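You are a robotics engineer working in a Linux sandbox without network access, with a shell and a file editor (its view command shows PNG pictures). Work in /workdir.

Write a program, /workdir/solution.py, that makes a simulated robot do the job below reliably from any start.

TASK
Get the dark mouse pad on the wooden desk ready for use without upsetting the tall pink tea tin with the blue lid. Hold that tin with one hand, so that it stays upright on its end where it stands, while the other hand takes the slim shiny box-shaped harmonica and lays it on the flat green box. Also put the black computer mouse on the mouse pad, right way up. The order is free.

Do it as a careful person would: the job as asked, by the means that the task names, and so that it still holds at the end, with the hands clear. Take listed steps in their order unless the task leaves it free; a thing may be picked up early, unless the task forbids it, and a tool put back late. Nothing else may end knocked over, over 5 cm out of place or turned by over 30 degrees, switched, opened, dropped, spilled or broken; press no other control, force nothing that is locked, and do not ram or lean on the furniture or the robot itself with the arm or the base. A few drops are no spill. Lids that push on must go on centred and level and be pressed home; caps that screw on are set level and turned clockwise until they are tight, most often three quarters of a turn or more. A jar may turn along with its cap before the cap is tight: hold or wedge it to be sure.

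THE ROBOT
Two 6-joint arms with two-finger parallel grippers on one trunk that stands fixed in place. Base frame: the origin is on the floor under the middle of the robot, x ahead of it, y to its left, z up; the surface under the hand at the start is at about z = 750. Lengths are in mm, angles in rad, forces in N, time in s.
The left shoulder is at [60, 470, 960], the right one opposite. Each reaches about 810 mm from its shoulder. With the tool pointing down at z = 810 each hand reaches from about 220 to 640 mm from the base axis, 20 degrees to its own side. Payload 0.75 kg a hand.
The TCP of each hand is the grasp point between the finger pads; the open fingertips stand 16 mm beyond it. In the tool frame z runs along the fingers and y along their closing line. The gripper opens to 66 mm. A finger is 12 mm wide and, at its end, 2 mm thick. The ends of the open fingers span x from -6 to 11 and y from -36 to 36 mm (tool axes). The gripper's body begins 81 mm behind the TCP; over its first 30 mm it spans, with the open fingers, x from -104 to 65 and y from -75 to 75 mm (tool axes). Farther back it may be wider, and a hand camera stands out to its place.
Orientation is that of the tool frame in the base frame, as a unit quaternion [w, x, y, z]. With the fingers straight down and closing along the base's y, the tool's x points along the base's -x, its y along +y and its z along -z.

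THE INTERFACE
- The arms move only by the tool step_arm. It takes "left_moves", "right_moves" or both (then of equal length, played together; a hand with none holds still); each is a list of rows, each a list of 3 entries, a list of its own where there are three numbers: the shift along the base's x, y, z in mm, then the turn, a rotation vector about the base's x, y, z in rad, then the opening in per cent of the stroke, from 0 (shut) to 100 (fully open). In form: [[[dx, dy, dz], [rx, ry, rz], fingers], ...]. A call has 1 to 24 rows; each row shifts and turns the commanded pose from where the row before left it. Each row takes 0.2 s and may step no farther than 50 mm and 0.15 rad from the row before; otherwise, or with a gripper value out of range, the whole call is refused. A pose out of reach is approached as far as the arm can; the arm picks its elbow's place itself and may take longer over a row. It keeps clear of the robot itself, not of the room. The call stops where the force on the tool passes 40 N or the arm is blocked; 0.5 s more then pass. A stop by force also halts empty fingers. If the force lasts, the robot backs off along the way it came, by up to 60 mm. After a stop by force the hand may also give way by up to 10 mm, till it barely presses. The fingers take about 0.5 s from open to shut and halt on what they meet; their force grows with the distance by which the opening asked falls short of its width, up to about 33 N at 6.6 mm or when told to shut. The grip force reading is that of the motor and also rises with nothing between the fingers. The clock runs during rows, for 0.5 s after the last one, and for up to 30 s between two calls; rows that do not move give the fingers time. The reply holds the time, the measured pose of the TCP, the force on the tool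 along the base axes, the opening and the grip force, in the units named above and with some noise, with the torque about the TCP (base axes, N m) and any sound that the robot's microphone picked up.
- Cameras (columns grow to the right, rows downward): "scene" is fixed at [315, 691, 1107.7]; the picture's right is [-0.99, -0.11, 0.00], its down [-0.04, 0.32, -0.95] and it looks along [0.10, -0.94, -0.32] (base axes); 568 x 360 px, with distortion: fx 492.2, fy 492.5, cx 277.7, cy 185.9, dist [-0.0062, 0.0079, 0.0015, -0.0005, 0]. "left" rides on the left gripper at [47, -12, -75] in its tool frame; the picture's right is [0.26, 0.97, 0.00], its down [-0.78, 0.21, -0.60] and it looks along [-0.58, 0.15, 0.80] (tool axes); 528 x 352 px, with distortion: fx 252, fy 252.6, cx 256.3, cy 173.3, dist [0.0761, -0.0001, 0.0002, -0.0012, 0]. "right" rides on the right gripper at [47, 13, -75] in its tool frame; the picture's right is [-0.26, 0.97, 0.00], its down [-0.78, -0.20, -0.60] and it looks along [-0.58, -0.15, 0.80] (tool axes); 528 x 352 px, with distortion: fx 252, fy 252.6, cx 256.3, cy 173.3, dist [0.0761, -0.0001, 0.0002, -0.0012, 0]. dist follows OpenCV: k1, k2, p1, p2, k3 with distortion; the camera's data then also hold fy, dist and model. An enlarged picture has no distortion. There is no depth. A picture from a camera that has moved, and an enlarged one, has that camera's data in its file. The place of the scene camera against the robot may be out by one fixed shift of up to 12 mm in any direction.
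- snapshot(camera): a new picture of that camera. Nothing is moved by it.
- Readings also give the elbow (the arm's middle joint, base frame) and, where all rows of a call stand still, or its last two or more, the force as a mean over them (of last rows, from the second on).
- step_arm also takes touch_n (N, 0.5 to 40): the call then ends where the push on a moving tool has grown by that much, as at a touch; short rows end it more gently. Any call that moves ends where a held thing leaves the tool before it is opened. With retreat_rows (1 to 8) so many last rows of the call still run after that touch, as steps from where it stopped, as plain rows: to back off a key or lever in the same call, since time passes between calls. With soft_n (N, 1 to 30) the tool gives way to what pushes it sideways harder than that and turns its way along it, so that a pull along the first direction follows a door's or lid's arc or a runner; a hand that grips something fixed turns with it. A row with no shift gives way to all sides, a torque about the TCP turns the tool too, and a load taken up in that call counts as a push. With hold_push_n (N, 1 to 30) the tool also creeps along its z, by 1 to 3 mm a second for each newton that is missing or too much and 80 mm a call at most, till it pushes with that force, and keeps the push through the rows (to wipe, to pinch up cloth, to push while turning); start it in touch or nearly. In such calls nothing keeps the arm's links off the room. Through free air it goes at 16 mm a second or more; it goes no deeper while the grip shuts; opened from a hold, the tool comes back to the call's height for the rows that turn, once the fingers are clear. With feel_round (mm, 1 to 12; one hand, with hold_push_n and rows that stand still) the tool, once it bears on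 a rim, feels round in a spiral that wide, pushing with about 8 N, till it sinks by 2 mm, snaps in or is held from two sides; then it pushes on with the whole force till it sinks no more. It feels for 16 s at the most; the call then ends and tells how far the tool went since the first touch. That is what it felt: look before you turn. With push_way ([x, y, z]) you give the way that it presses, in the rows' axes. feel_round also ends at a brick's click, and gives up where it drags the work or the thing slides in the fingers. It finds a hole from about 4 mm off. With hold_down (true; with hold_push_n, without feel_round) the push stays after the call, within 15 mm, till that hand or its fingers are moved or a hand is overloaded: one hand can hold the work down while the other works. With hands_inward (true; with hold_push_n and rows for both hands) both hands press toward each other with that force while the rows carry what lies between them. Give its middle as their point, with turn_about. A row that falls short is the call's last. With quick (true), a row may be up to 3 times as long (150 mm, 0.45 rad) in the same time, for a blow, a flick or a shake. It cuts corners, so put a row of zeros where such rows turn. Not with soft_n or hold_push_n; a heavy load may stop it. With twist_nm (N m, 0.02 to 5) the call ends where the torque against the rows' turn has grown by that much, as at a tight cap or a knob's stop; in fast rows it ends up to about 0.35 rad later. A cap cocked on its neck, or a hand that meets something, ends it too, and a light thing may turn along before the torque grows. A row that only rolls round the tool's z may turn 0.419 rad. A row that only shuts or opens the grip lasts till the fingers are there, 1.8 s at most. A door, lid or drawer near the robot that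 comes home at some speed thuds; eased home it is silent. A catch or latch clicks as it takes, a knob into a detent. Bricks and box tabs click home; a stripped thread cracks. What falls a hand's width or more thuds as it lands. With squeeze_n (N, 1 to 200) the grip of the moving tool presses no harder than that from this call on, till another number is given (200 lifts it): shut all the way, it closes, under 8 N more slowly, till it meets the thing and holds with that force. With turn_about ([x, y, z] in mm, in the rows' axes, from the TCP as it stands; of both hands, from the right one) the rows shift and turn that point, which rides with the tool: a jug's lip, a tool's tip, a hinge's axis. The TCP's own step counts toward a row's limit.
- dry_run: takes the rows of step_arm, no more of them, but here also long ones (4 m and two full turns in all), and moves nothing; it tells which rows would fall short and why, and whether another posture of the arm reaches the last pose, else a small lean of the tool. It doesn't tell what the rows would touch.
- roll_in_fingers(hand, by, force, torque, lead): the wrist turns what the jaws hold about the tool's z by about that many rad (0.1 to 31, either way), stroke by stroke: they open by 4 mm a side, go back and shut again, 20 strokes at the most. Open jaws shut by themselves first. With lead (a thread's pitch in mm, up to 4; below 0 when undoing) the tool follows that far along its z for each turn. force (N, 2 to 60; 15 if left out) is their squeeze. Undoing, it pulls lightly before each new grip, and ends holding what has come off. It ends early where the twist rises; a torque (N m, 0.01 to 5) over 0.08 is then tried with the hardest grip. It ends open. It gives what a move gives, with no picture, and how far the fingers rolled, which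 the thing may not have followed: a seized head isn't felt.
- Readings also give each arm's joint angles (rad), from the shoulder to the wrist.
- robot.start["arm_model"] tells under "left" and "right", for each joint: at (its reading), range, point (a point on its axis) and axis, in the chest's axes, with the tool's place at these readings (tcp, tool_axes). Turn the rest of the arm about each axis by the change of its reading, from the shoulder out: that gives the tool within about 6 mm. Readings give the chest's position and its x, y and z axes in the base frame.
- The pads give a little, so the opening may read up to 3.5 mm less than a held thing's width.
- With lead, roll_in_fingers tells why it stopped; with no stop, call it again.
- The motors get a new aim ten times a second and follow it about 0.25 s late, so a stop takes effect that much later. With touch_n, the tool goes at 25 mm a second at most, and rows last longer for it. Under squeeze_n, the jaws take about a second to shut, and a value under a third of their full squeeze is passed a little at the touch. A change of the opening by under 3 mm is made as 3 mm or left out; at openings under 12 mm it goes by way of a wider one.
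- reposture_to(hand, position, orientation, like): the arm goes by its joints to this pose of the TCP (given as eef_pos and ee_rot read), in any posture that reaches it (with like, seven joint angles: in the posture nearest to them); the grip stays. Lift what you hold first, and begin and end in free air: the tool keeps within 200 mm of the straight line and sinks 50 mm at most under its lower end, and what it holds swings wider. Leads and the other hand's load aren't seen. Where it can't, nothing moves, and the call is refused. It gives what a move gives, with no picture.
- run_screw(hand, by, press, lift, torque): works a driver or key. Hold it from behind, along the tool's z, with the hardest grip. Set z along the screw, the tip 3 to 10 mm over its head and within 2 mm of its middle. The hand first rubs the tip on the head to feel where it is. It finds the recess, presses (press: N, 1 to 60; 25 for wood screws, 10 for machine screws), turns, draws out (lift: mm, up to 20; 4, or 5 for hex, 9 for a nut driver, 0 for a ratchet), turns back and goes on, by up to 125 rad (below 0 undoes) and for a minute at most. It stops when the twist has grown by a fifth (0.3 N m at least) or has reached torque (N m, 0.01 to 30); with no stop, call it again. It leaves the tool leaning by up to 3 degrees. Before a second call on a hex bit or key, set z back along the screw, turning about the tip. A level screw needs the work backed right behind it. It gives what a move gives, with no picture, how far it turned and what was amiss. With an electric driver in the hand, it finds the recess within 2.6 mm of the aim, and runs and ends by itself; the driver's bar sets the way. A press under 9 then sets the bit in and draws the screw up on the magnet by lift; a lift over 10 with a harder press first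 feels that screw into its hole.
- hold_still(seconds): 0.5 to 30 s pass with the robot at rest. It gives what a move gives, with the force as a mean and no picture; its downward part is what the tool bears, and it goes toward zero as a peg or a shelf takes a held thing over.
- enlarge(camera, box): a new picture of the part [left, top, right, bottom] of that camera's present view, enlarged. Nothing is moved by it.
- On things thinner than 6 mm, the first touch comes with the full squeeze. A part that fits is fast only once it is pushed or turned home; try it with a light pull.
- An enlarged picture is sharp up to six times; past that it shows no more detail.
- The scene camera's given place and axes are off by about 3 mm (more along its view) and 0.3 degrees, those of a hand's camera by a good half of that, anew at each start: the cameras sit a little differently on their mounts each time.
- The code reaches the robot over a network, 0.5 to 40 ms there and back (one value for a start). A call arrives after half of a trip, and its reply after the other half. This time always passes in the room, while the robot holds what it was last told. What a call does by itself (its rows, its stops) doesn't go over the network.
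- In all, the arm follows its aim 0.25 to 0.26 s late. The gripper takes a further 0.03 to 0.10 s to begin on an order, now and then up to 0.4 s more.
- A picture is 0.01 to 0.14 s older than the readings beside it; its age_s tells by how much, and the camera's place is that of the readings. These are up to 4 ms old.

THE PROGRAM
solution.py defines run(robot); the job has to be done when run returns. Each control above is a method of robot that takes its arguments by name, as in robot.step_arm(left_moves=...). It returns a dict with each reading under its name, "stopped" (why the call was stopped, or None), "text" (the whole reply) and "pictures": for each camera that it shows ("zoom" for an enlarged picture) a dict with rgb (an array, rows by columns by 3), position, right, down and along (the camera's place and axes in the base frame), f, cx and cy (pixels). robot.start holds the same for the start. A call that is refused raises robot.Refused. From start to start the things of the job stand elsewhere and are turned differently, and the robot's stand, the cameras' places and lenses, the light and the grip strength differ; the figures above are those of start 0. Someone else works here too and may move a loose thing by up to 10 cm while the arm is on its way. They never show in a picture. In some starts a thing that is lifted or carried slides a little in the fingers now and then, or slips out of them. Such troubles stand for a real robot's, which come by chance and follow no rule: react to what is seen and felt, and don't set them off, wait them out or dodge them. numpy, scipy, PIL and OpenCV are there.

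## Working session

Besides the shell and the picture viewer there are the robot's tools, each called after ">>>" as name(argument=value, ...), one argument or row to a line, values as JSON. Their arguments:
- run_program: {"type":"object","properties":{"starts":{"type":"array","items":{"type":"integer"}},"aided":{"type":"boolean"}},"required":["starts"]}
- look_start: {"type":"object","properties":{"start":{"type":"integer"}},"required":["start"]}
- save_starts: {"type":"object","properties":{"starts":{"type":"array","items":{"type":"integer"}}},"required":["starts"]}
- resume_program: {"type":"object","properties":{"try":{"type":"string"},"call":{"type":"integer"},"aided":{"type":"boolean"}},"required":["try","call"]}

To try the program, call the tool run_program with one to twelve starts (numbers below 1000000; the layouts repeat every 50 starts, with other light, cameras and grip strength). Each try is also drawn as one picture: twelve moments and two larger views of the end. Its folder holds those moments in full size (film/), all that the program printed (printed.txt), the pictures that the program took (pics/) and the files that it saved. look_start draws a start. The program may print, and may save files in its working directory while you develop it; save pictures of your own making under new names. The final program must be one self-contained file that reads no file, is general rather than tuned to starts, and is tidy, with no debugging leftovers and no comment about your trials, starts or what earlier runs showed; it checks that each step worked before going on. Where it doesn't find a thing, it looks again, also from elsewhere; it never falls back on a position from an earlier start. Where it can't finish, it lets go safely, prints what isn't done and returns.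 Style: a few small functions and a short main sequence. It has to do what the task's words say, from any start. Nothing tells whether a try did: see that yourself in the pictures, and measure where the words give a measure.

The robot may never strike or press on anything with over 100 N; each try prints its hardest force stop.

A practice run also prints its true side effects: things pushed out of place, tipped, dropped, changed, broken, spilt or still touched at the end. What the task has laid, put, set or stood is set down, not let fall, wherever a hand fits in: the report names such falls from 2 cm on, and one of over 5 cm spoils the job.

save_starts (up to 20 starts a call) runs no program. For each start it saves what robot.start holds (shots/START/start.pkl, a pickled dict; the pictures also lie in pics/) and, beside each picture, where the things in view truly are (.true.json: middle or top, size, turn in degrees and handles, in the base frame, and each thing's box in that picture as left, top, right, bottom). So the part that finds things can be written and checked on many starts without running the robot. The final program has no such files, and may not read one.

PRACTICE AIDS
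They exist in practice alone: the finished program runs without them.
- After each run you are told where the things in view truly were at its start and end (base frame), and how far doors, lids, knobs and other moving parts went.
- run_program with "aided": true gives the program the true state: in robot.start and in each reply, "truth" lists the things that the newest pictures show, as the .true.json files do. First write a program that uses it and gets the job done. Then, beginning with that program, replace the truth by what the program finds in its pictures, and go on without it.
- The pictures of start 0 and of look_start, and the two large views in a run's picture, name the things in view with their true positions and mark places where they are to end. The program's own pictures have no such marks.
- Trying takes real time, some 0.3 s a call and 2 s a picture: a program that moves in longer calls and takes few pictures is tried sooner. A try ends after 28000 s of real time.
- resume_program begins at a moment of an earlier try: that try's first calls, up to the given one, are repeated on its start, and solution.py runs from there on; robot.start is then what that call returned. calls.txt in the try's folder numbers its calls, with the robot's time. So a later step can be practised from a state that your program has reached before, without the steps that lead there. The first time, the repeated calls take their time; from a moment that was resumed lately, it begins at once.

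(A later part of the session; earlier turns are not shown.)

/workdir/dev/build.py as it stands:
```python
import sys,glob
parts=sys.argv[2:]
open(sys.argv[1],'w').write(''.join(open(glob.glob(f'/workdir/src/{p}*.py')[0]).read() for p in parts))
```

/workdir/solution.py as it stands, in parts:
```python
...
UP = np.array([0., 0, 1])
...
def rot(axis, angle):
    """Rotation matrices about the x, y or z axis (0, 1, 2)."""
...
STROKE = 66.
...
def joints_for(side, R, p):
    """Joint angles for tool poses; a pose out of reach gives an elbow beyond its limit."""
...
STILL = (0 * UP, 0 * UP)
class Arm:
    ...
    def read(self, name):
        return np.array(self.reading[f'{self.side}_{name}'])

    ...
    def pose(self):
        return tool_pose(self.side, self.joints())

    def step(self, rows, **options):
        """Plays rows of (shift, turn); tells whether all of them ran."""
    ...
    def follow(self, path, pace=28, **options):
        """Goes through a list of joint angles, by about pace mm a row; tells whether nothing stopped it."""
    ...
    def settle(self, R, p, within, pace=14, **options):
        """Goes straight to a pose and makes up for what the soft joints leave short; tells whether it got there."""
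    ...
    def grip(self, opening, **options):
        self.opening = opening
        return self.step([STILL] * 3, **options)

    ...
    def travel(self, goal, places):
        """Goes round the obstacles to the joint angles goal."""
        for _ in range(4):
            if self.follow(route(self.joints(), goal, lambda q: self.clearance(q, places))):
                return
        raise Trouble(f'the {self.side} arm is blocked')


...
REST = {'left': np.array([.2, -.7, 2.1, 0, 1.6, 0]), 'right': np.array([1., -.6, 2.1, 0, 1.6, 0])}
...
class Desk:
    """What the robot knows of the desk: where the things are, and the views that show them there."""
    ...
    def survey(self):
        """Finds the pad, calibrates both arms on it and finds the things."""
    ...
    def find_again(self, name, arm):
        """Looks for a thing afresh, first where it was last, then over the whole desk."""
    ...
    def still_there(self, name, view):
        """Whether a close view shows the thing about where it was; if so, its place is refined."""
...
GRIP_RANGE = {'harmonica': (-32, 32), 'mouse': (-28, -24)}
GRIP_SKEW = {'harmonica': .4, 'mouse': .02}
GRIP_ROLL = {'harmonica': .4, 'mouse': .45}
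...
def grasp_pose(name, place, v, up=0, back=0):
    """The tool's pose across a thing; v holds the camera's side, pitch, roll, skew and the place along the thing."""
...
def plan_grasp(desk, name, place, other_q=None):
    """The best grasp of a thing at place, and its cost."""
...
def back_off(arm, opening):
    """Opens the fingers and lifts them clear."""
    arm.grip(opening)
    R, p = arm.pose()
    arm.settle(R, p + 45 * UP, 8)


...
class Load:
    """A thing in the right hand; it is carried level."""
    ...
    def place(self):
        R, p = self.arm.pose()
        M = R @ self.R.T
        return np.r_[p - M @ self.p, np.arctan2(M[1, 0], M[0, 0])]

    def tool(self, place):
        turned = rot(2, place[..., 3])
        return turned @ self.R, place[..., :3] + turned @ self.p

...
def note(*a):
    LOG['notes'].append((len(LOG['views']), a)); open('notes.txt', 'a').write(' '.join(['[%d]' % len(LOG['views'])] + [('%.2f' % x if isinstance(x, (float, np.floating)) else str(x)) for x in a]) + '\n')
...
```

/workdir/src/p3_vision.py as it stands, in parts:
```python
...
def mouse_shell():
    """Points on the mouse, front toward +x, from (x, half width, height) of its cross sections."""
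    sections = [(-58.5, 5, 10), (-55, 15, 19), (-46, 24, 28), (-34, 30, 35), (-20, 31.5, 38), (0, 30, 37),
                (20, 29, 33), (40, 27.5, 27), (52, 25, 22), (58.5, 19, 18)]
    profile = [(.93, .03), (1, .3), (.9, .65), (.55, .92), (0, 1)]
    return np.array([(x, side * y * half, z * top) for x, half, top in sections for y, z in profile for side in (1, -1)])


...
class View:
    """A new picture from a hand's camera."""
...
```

```bash
cd /workdir; python - <<'E'
p='src/p3_vision.py'; s=open(p).read()
a=s.index("    sections = ["); b=s.index("    return np.array([(x, side")
s=s[:a]+'''    sections = [(-58.5, 4, 7), (-56, 12, 14), (-50, 20, 23), (-42, 25.3, 30), (-32, 28.5, 35), (-20, 29.8, 38),
                (-8, 29.5, 38), (8, 28.5, 37), (26, 27, 33), (44, 25.3, 26), (53, 24, 21), (58.5, 18, 15)]
    profile = [(1, .02), (1, .14), (.97, .45), (.85, .7), (.63, .9), (0, 1)]
'''+s[b:]
open(p,'w').write(s)
E
cat > src/w2_mouse.py <<'E'


def run(robot):
    desk = Desk(robot); desk.survey(); arm = desk.right; name = 'mouse'
    desk.left.travel(REST['left'], desk.places); home = desk.places[name].copy()
    def T():
        m = [t for t in arm.reading['truth'] if t['name'] == 'wireless mouse']
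        return np.array([*m[0]['centre'], m[0]['yaw'], m[0]['tilt']]) if m else np.zeros(5)
    def B(): return ' '.join('%s=%.1f' % (t['name'].replace('mouse', '').replace('button', '').strip(), t['now']) for t in arm.reading['truth'] if abs(t.get('now', 0)) > .05)
    GRIP_SKEW['mouse'] = GRIP_ROLL['mouse'] = .001
    for along, up, squeeze in TRIALS:
        GRIP_RANGE['mouse'] = (along - .1, along + .1)
        v, cost = plan_grasp(desk, name, desk.places[name])
        arm.opening = STROKE
        arm.travel(joints_for('right', *grasp_pose(name, desk.places[name], v, 25, 50)), desk.places)
        if not desk.still_there(name, View(arm)):
            desk.find_again(name, arm); continue
        for h, within in ((36, 4), (22, 2), (up, 2)):
            arm.settle(*grasp_pose(name, desk.places[name], v, h), within, 14 if h > 20 else 6)
        off = (arm.pose()[1] - grasp_pose(name, desk.places[name], v, up)[1]) @ rot(2, desk.places[name][3]); t0 = T()
        arm.grip(0, squeeze_n=squeeze); View(arm); w0, t1, b1 = arm.read('grip_width'), T(), B()
        load = Load(desk, name); start = load.place()
        arm.follow([joints_for('right', *load.tool(start + (0, 0, 30, 0)))], 6); w1, t2 = arm.read('grip_width'), T()
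        note('TRY', along, up, squeeze, 'flip %d pitch %.2f' % (v[0] > 0, v[1]), 'off', off.round(0), 'close', w0, (t1 - t0)[[0, 1, 3]], b1, 'lift %.0f' % (load.place()[2] - start[2]), w1, (t2 - t1), B())
        if w1 > 45 and t2[2] > 771:
            arm.settle(*load.tool(start + (0, 0, 3, 0)), 3, 6)
        back_off(arm, STROKE); arm.settle(arm.pose()[0], arm.pose()[1] + 20 * UP, 8)
        d = T() - t0; desk.places[name] += (d[0], d[1], 0, np.radians(d[3])); desk.sightings[name] = []
TRIALS = [(-19, 0, 20), (-19, 6, 20), (-12, 0, 20), (-4, 0, 20), (4, 0, 20), (36, 0, 20), (-24, 6, 20), (42, 0, 20), (-19, 12, 20), (-19, 0, 5), (32, 0, 8), (-24, 3, 5), (-24, 0, 20), (36, 0, 200), (-21, 3, 200)]
E
python dev/build.py solution.py p1 p2 p3 p4 p5 w2 x0
```

```text
(no output)
```

>>> run_program(
  starts=[3],
  aided=true,
)

```text
start 3: the program ran to its end; ended at 503 s after 278 calls; force stops 0; side effects: none; picture: runs/017_start3/film.png
truly, at the start (base frame, mm): tea tin middle [577.0, 169.0, 809.0], turned 159.0 degrees; harmonica middle [550.0, 21.0, 763.0], turned -173.0 degrees; green string box middle [311.0, -147.0, 755.0], turned 89.0 degrees; wireless mouse middle [438.0, -147.0, 769.0], turned 177.0 degrees; mouse pad top [505.0, 91.0, 753.0], turned -90.0 degrees; computer glass door middle [492.0, -257.0, 958.0], turned to 0.0 degrees (shut 0.0, open 42.0); foam windscreen middle [294.0, 292.0, 981.0], turned 136.0 degrees; boom head middle [339.0, 347.0, 903.0], turned to -0.0 degrees (shut -45.0, open 12.0); microphone middle [287.0, 287.0, 949.0], turned to -0.0 degrees (shut -25.0, open 25.0); lid middle [577.0, 169.0, 860.0], turned 159.0 degrees; toy robot middle [363.0, -281.0, 820.0], turned -140.0 degrees;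 second mouse button middle [420.0, -176.0, 773.0], slid to -0.0 (shut 0.0, open 1.0); forward arrow key middle [484.0, 267.0, 778.0], slid to -0.0 (shut 0.0, open 4.0); scroll wheel middle [436.0, -179.0, 772.0], turned to 0.0 degrees (shut 0.0, open 360.0); end key middle [503.0, 267.0, 780.0], slid to -0.0 (shut 0.0, open 4.0); down arrow key middle [484.0, 287.0, 778.0], slid to -0.0 (shut 0.0, open 4.0)
truly, at the end (base frame, mm): tea tin middle [577.0, 169.0, 809.0], turned 159.0 degrees; harmonica middle [550.0, 21.0, 763.0], turned -173.0 degrees; green string box middle [311.0, -147.0, 755.0], turned 89.0 degrees; wireless mouse middle [428.0, -170.0, 769.0], turned 159.0 degrees; mouse pad top [505.0, 91.0, 753.0], turned -90.0 degrees; mouse back button middle [456.0, -180.0, 769.0], slid to -0.0 (shut 0.0, open 1.0); mouse forward button middle [450.0, -195.0, 769.0], slid to -0.0 (shut 0.0, open 1.0); main mouse button middle [432.0, -205.0, 774.0], slid to -0.0 (shut 0.0, open 1.0); second mouse button middle [402.0, -193.0, 773.0], slid to -0.0 (shut 0.0, open 1.0); scroll wheel middle [416.0, -201.0, 772.0], turned to 0.0 degrees (shut 0.0, open 360.0); green string box flap middle [312.0, -147.0, 761.0], turned to -0.0 degrees (shut 0.0, open 150.0); computer glass door middle [492.0, -257.0, 958.0], turned to 0.0 degrees (shut 0.0, open 42.0); foam windscreen middle [294.0, 292.0, 981.0], turned 136.0 degrees; stitched cloth coaster middle [685.0, -146.0, 753.0], turned -90.0 degrees; boom head middle [339.0, 347.0, 903.0], turned to -0.0 degrees (shut -45.0, open 12.0); microphone middle [287.0, 287.0, 949.0], turned to -0.0 degrees (shut -25.0, open 25.0)
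truly, parts that move: computer glass door turns from 0 (shut) to 42 (open) degrees: 0 at the start, 0 to 0 on the way, 0 at the end; boom head turns from -45 (shut) to 12 (open) degrees: -0 at the start, -0 to -0 on the way, -0 at the end; microphone turns from -25 (shut) to 25 (open) degrees: -0 at the start, -0 to -0 on the way, -0 at the end; second mouse button slides from 0 (shut) to 1 (open) mm: -0 at the start, -0 to 0.2 on the way, -0 at the end; forward arrow key slides from 0 (shut) to 4 (open) mm: -0 at the start, -0 to -0 on the way, -0 at the end; scroll wheel turns from 0 (shut) to 360 (open) degrees: 0 at the start, 0 to 0 on the way, 0 at the end; end key slides from 0 (shut) to 4 (open) mm: -0 at the start, -0 to -0 on the way, -0 at the end; down arrow key slides from 0 (shut) to 4 (open) mm: -0 at the start, -0 to -0 on the way, -0 at the end
```

```bash
cd /workdir/runs; grep -E "TRY|STOP" 017_start3/notes.txt | sed 's/  */ /g; s/\. / /g; s/\.\]/]/g' | cut -c1-190
```

```text
[11] TRY -19 0 20 flip 1 pitch -0.14 off [ 1 -1 -0] close 61.6 [0 0 0] lift 25 61.6 [-1 -1 26 0 1] 
[13] TRY -19 6 20 flip 1 pitch -0.14 off [ 1 -0 -1] close 58.9 [-1 1 -1] lift 24 58.3 [-3 -5 15 -1 14] 
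[15] STOP right 162.90 stopped in row 10 (right hand): the held thing left the tool; the commanded pose is now the measured [-2.2 -1 0.5] [ 0.77 0.8 1.19 -0.1 1.25 -0.69]
[15] TRY -12 0 20 flip 1 pitch -0.15 off [ 0 1 -2] close 61.8 [0 0 0] lift 37 19.2 [ 2 -6 0 -3 0] 
[17] TRY -4 0 20 flip 1 pitch -0.26 off [-0 -1 -2] close 60.8 [0 0 0] lift 25 60.8 [-1 -1 25 0 0] 
[19] TRY 4 0 20 flip 1 pitch -0.31 off [-1 -1 -1] close 59.7 [0 0 0] back=0.5 lift 24 59.7 [-1 -1 24 0 1] back=0.5
[21] TRY 36 0 20 flip 1 pitch -0.46 off [-0 -0 -1] close 52.9 [-3 2 2] forward=0.1 lift 25 52.4 [ 2 5 14 1 13] 
[23] STOP right 264.80 stopped in row 10 (right hand): the held thing left the tool; the commanded pose is now the measured [4.8 5.5 0.8] [ 0.78 0.85 1.12 -0.12 1.3 -0.69]
[23] TRY -24 6 20 flip 1 pitch -0.17 off [ 0 -1 1] close 58.3 [0 1 0] lift 25 7.3 [ 7 -2 0 -8 0] 
[25] TRY 42 0 20 flip 1 pitch -0.47 off [ 1 -2 0] close 50.8 [-4 6 8] main=0.3 lift 29 48.9 [ 3 7 15 -4 15] 
[27] STOP right 324.20 stopped in row 5 (right hand): the held thing left the tool; the commanded pose is now the measured [11.3 10 1.5] [ 0.76 0.88 1.06 -0.11 1.38 2.62]
[27] TRY -19 12 20 flip 0 pitch -0.21 off [ 1 -1 -0] close 50.5 [ -3 -1 -11] lift 14 7.0 [ 2 -10 0 10 0] 
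[29] TRY -19 0 5 flip 1 pitch -0.21 off [-0 -1 -0] close 62.1 [-1 0 0] lift 27 61.8 [-2 -6 19 0 20] 
[31] STOP right 395.40 stopped in row 7 (right hand): the held thing left the tool; the commanded pose is now the measured [ 4.2 3.7 -0.1] [ 0.75 0.89 1.13 -0.25 1.58 2.68]
[31] TRY 32 0 8 flip 0 pitch -0.52 off [-2 2 2] close 55.1 [0 1 0] forward=0.2 lift 28 33.2 [-3 3 0 -1 -1] 
[33] STOP right 424.40 stopped in row 8 (right hand): the held thing left the tool; the commanded pose is now the measured [-2.1 -1.6 -1.1] [ 0.77 0.88 1.1 -0.12 1.34 -0.57]
[33] TRY -24 3 5 flip 1 pitch -0.21 off [-0 0 -2] close 61.0 [ 1 -1 0] lift 20 50.2 [-2 -2 0 -1 0] 
[35] STOP right 447.80 stopped in row 10 (right hand): the held thing left the tool; the commanded pose is now the measured [-3.8 -3.5 -0.5] [ 0.77 0.88 1.07 -0.13 1.37 -0.55]
[35] TRY -24 0 20 flip 1 pitch -0.23 off [-1 0 0] close 61.0 [1 0 0] lift 31 13.0 [ -1 -10 0 -4 -1] 
[37] TRY 36 0 200 flip 1 pitch -0.54 off [ 1 -1 -1] close 51.8 [-3 4 4] forward=0.3 lift 27 51.6 [ 1 1 26 -1 1] forward=0.2
[39] TRY -21 3 200 flip 1 pitch -0.26 off [0 1 0] close 59.7 [1 1 0] lift 24 59.7 [-1 -1 23 0 1] 
```

```bash
cd /workdir; python - <<'E'
p='src/w2_mouse.py'; s=open(p).read()
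s=s.replace("for h, within in ((36, 4), (22, 2), (up, 2)):","for h, within in ((36, 4), (22, 2), (3, 2)):")
s=s.replace("        off = (arm.pose()[1] - grasp_pose(name, desk.places[name], v, up)[1])","        arm.step([STILL] * 8, hold_push_n=up, push_way=[0, 0, -1]); tilt = np.degrees(arm.pose()[0][2, 1])\n        off = (arm.pose()[1] - grasp_pose(name, desk.places[name], v, 0)[1])")
s=s.replace("'off', off.round(0),","'off', off.round(1), '%.1f' % tilt,")
s=s.replace("arm.settle(*load.tool(start + (0, 0, 3, 0)), 3, 6)","arm.settle(*load.tool(np.r_[home[:2], start[2] + 20, home[3]]), 5); arm.settle(*load.tool(np.r_[home[:2], start[2] + 3, home[3]]), 3, 6)")
s=s[:s.index("TRIALS = [")]+"TRIALS = [(-19, 4, 200), (-14, 4, 200), (-10, 4, 200), (-19, 4, 20), (-14, 4, 20), (-10, 4, 20), (-6, 4, 20), (-23, 4, 200), (-14, 8, 12), (-14, 2, 200), (-6, 4, 200), (-17, 8, 200)]\n"
open(p,'w').write(s)
E
python dev/build.py solution.py p1 p2 p3 p4 p5 w2 x0
```

```text
(no output)
```

>>> run_program(
  starts=[3,10],
  aided=true,
)

```text
start 3: the program ran to its end; ended at 410 s after 236 calls; force stops 0; side effects: none; picture: runs/018_start3/film.png
truly, at the start (base frame, mm): tea tin middle [577.0, 169.0, 809.0], turned 159.0 degrees; harmonica middle [550.0, 21.0, 763.0], turned -173.0 degrees; green string box middle [311.0, -147.0, 755.0], turned 89.0 degrees; wireless mouse middle [438.0, -147.0, 769.0], turned 177.0 degrees; mouse pad top [505.0, 91.0, 753.0], turned -90.0 degrees; computer glass door middle [492.0, -257.0, 958.0], turned to 0.0 degrees (shut 0.0, open 42.0); foam windscreen middle [294.0, 292.0, 981.0], turned 136.0 degrees; boom head middle [339.0, 347.0, 903.0], turned to -0.0 degrees (shut -45.0, open 12.0); microphone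 middle [287.0, 287.0, 949.0], turned to -0.0 degrees (shut -25.0, open 25.0); lid middle [577.0, 169.0, 860.0], turned 159.0 degrees; toy robot middle [363.0, -281.0, 820.0], turned -140.0 degrees; second mouse button middle [420.0, -176.0, 773.0], slid to -0.0 (shut 0.0, open 1.0); forward arrow key middle [484.0, 267.0, 778.0], slid to -0.0 (shut 0.0, open 4.0); scroll wheel middle [436.0, -179.0, 772.0], turned to 0.0 degrees (shut 0.0, open 360.0); end key middle [503.0, 267.0, 780.0], slid to -0.0 (shut 0.0, open 4.0); down arrow key middle [484.0, 287.0, 778.0], slid to -0.0 (shut 0.0, open 4.0)
truly, at the end (base frame, mm): tea tin middle [577.0, 169.0, 809.0], turned 159.0 degrees; harmonica middle [550.0, 21.0, 763.0], turned -173.0 degrees; green string box middle [311.0, -147.0, 755.0], turned 89.0 degrees; wireless mouse middle [435.0, -150.0, 769.0], turned 177.0 degrees; mouse pad top [505.0, 91.0, 753.0], turned -90.0 degrees; mouse back button middle [465.0, -150.0, 769.0], slid to -0.0 (shut 0.0, open 1.0); mouse forward button middle [464.0, -166.0, 769.0], slid to -0.0 (shut 0.0, open 1.0); main mouse button middle [449.0, -181.0, 774.0], slid to -0.0 (shut 0.0, open 1.0); second mouse button middle [418.0, -180.0, 773.0], slid to -0.0 (shut 0.0, open 1.0); green string box flap middle [312.0, -147.0, 761.0], turned to -0.0 degrees (shut 0.0, open 150.0); computer glass door middle [492.0, -257.0, 958.0], turned to 0.0 degrees (shut 0.0, open 42.0); mouse pad middle [505.0, 91.0, 751.0], turned -89.0 degrees; foam windscreen middle [294.0, 292.0, 981.0], turned 136.0 degrees; stitched cloth coaster middle [685.0, -146.0, 753.0], turned -90.0 degrees; microphone middle [287.0, 287.0, 949.0], turned to -0.0 degrees (shut -25.0, open 25.0); boom head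 middle [339.0, 347.0, 903.0], turned to -0.0 degrees (shut -45.0, open 12.0)
truly, parts that move: computer glass door turns from 0 (shut) to 42 (open) degrees: 0 at the start, 0 to 0 on the way, 0 at the end; boom head turns from -45 (shut) to 12 (open) degrees: -0 at the start, -0 to -0 on the way, -0 at the end; microphone turns from -25 (shut) to 25 (open) degrees: -0 at the start, -0 to -0 on the way, -0 at the end; second mouse button slides from 0 (shut) to 1 (open) mm: -0 at the start, -0 to -0 on the way, -0 at the end; forward arrow key slides from 0 (shut) to 4 (open) mm: -0 at the start, -0 to -0 on the way, -0 at the end; scroll wheel turns from 0 (shut) to 360 (open) degrees: 0 at the start, 0 to 0 on the way, 0 at the end; end key slides from 0 (shut) to 4 (open) mm: -0 at the start, -0 to -0 on the way, -0 at the end; down arrow key slides from 0 (shut) to 4 (open) mm: -0 at the start, -0 to -0 on the way, -0 at the end

start 10: the program ran to its end; ended at 472 s after 256 calls; force stops 0; side effects: none; picture: runs/018_start10/film.png
truly, at the start (base frame, mm): tea tin middle [488.0, 140.0, 809.0], turned -44.0 degrees; harmonica middle [471.0, 27.0, 763.0], turned 52.0 degrees; green string box middle [363.0, -161.0, 755.0], turned -13.0 degrees; wireless mouse middle [487.0, -150.0, 769.0], turned 14.0 degrees; mouse pad top [505.0, 91.0, 753.0], turned -90.0 degrees; foam windscreen middle [294.0, 292.0, 981.0], turned 136.0 degrees; microphone middle [287.0, 287.0, 949.0], turned to -0.0 degrees (shut -25.0, open 25.0); microphone mute button middle [257.0, 275.0, 925.0], slid to -0.0 (shut 0.0, open 2.0); microphone plug middle [269.0, 273.0, 866.0], turned -90.0 degrees; computer glass door middle [492.0, -257.0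, 958.0], turned to 0.0 degrees (shut 0.0, open 42.0); microphone cable middle [295.0, 296.0, 868.0]; lid middle [488.0, 140.0, 860.0], turned -44.0 degrees; boom head middle [339.0, 347.0, 903.0], turned to -0.0 degrees (shut -45.0, open 12.0); toy robot middle [363.0, -281.0, 820.0], turned -140.0 degrees; green string box flap middle [363.0, -162.0, 761.0], turned to -0.0 degrees (shut 0.0, open 150.0); mouse forward button middle [455.0, -143.0, 769.0], slid to -0.0 (shut 0.0, open 1.0)
truly, at the end (base frame, mm): tea tin middle [488.0, 140.0, 809.0], turned -44.0 degrees; harmonica middle [471.0, 27.0, 763.0], turned 52.0 degrees; green string box middle [363.0, -161.0, 755.0], turned -13.0 degrees; wireless mouse middle [488.0, -152.0, 769.0], turned 14.0 degrees; mouse pad top [505.0, 91.0, 753.0], turned -90.0 degrees; mouse back button middle [460.0, -160.0, 769.0], slid to -0.0 (shut 0.0, open 1.0); main mouse button middle [465.0, -126.0, 774.0], slid to -0.0 (shut 0.0, open 1.0); mouse forward button middle [456.0, -145.0, 769.0], slid to -0.0 (shut 0.0, open 1.0); scroll wheel middle [480.0, -120.0, 772.0], turned to 0.0 degrees (shut 0.0, open 360.0); second mouse button middle [496.0, -118.0, 773.0], slid to -0.0 (shut 0.0, open 1.0); green string box flap middle [363.0, -162.0, 761.0], turned to -0.0 degrees (shut 0.0, open 150.0); computer glass door middle [492.0, -257.0, 958.0], turned to 0.0 degrees (shut 0.0, open 42.0); stitched cloth coaster middle [685.0, -146.0, 753.0], turned -90.0 degrees; green water bottle middle [708.0, -138.0, 887.0], turned -90.0 degrees; foam windscreen middle [294.0, 292.0, 981.0], turned 136.0 degrees; boom head middle [339.0, 347.0, 903.0], turned to -0.0 degrees (shut -45.0, open 12.0)
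truly, parts that move: microphone turns from -25 (shut) to 25 (open) degrees: -0 at the start, -0 to -0 on the way, -0 at the end; microphone mute button slides from 0 (shut) to 2 (open) mm: -0 at the start, -0 to -0 on the way, -0 at the end; computer glass door turns from 0 (shut) to 42 (open) degrees: 0 at the start, 0 to 0 on the way, 0 at the end; boom head turns from -45 (shut) to 12 (open) degrees: -0 at the start, -0 to -0 on the way, -0 at the end; green string box flap turns from 0 (shut) to 150 (open) degrees: -0 at the start, -0 to -0 on the way, -0 at the end; mouse forward button slides from 0 (shut) to 1 (open) mm: -0 at the start, -0 to -0 on the way, -0 at the end; forward arrow key slides from 0 (shut) to 4 (open) mm: -0 at the start, -0 to -0 on the way, -0 at the end; end key slides from 0 (shut) to 4 (open) mm: -0 at the start, -0 to -0 on the way, -0 at the end
```

```bash
cd /workdir/runs; grep -hE "TRY" 018_start3/notes.txt 018_start10/notes.txt | sed 's/  */ /g; s/\. / /g; s/\.\]/]/g' | cut -c1-190
```

```text
[11] TRY -19 4 200 flip 1 pitch -0.14 off [ 0.9 -0.8 -0.9] 0.3 close 61.6 [-1 0 1] lift 35 0.0 [ 2 -5 0 -355 0] 
[13] TRY -14 4 200 flip 1 pitch -0.15 off [-4.8 5.9 -0.1] -1.8 close 61.8 [1 0 0] lift 7 59.9 [ -6 -9 2 -357 3] 
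[15] TRY -10 4 200 flip 1 pitch -0.17 off [-6 5.5 -0.2] -1.5 close 61.3 [ 2 0 -2] lift 7 60.5 [-6 -5 0 0 0] 
[17] TRY -19 4 20 flip 1 pitch -0.18 off [-2.1 0.8 -1 ] 0.0 close 61.6 [0 0 0] lift 32 12.2 [ 0 -12 0 -356 0] 
[19] TRY -14 4 20 flip 1 pitch -0.27 off [-2.9 0.5 -0.7] -0.4 close 61.6 [1 1 0] lift 17 61.3 [-3 -3 17 -1 1] 
[21] TRY -10 4 20 flip 1 pitch -0.31 off [ 0.1 0.8 -0.6] -0.2 close 62.1 [1 0 0] lift 24 62.1 [ 1 -1 24 -1 0] 
[23] TRY -6 4 20 flip 1 pitch -0.20 off [ 0.4 -0.2 -1.5] 0.2 close 61.6 [0 1 0] lift 24 61.3 [ 0 -2 25 0 0] 
[25] TRY -23 4 200 flip 1 pitch -0.09 off [-4.4 4.5 -0.1] -1.3 close 60.5 [ 2 -1 -1] lift 7 59.7 [-5 -7 4 2 4] 
[27] TRY -14 8 12 flip 1 pitch -0.17 off [-1.8 0.2 -1 ] 0.1 close 62.1 [1 1 0] lift 17 61.8 [-3 -8 12 -1 13] 
[29] TRY -14 2 200 flip 1 pitch -0.18 off [ 1 -0.1 -1.2] 0.1 close 61.8 [-1 0 0] lift 22 61.8 [-2 -2 23 0 1] 
[31] TRY -6 4 200 flip 1 pitch -0.20 off [ 0.6 -1.1 -0.9] 0.1 close 61.3 [-1 0 0] lift 22 61.3 [ 0 1 21 0 0] 
[33] TRY -17 8 200 flip 1 pitch -0.12 off [-0.9 0.5 -1 ] 0.0 close 61.6 [0 0 0] lift 18 61.6 [-2 -3 18 0 0] 
[11] TRY -19 4 200 flip 0 pitch 0.57 off [ 0.4 1.2 -3.2] 0.2 close 61.8 [-2 1 0] lift 22 61.6 [-1 1 20 -2 3] 
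[13] TRY -14 4 200 flip 0 pitch 0.53 off [-1 0.2 -3.7] 0.3 close 61.6 [0 0 0] lift 18 61.4 [-2 0 19 -1 0] 
[15] TRY -10 4 200 flip 0 pitch 0.51 off [ 2.5 -4.2 -2.8] -1.3 close 59.7 [3 1 2] lift 4 59.5 [-5 -6 3 -1 3] 
[17] TRY -19 4 20 flip 0 pitch 0.58 off [-0.6 0.9 -3.9] 0.3 close 61.9 [1 1 0] lift 25 61.9 [ 1 3 25 -1 1] 
[19] TRY -14 4 20 flip 0 pitch 0.52 off [ 4.2 -5.8 -1.4] -1.5 close 60.0 [2 1 2] lift 5 59.9 [-4 -4 5 -1 2] 
[21] TRY -10 4 20 flip 0 pitch 0.53 off [ 0.1 -0.5 -3.4] -0.3 close 61.8 [1 1 0] lift 22 61.8 [ 0 0 23 0 0] 
[23] TRY -6 4 20 flip 0 pitch 0.51 off [-0.2 -0.6 -4 ] 0.0 close 59.7 [2 0 0] back=0.1 lift 25 58.5 [ 2 2 22 0 4] 
[25] TRY -23 4 200 flip 0 pitch 0.55 off [ 4.2 -7.1 0.2] -2.1 close 61.0 [2 0 1] lift 5 61.0 [-5 -5 4 0 2] 
[27] TRY -14 8 12 flip 0 pitch 0.53 off [-0.6 1.4 -3.4] -0.0 close 61.9 [-1 0 -1] lift 20 61.0 [ 0 5 14 -1 14] 
[29] TRY -14 2 200 flip 0 pitch 0.55 off [ 2.8 -1.5 0.5] -1.2 close 59.1 [2 1 1] back=0.1 lift 16 58.7 [-1 -1 15 0 2] 
[31] TRY -6 4 200 flip 0 pitch 0.51 off [ 0.2 0.9 -3.8] 0.3 close 59.9 [ 0 1 -1] lift 22 59.9 [ 0 0 22 0 1] 
[33] TRY -17 8 200 flip 0 pitch 0.54 off [-0.6 0.2 -4.4] 0.5 close 61.8 [1 0 0] lift 22 61.6 [ 1 2 21 0 0] 
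```

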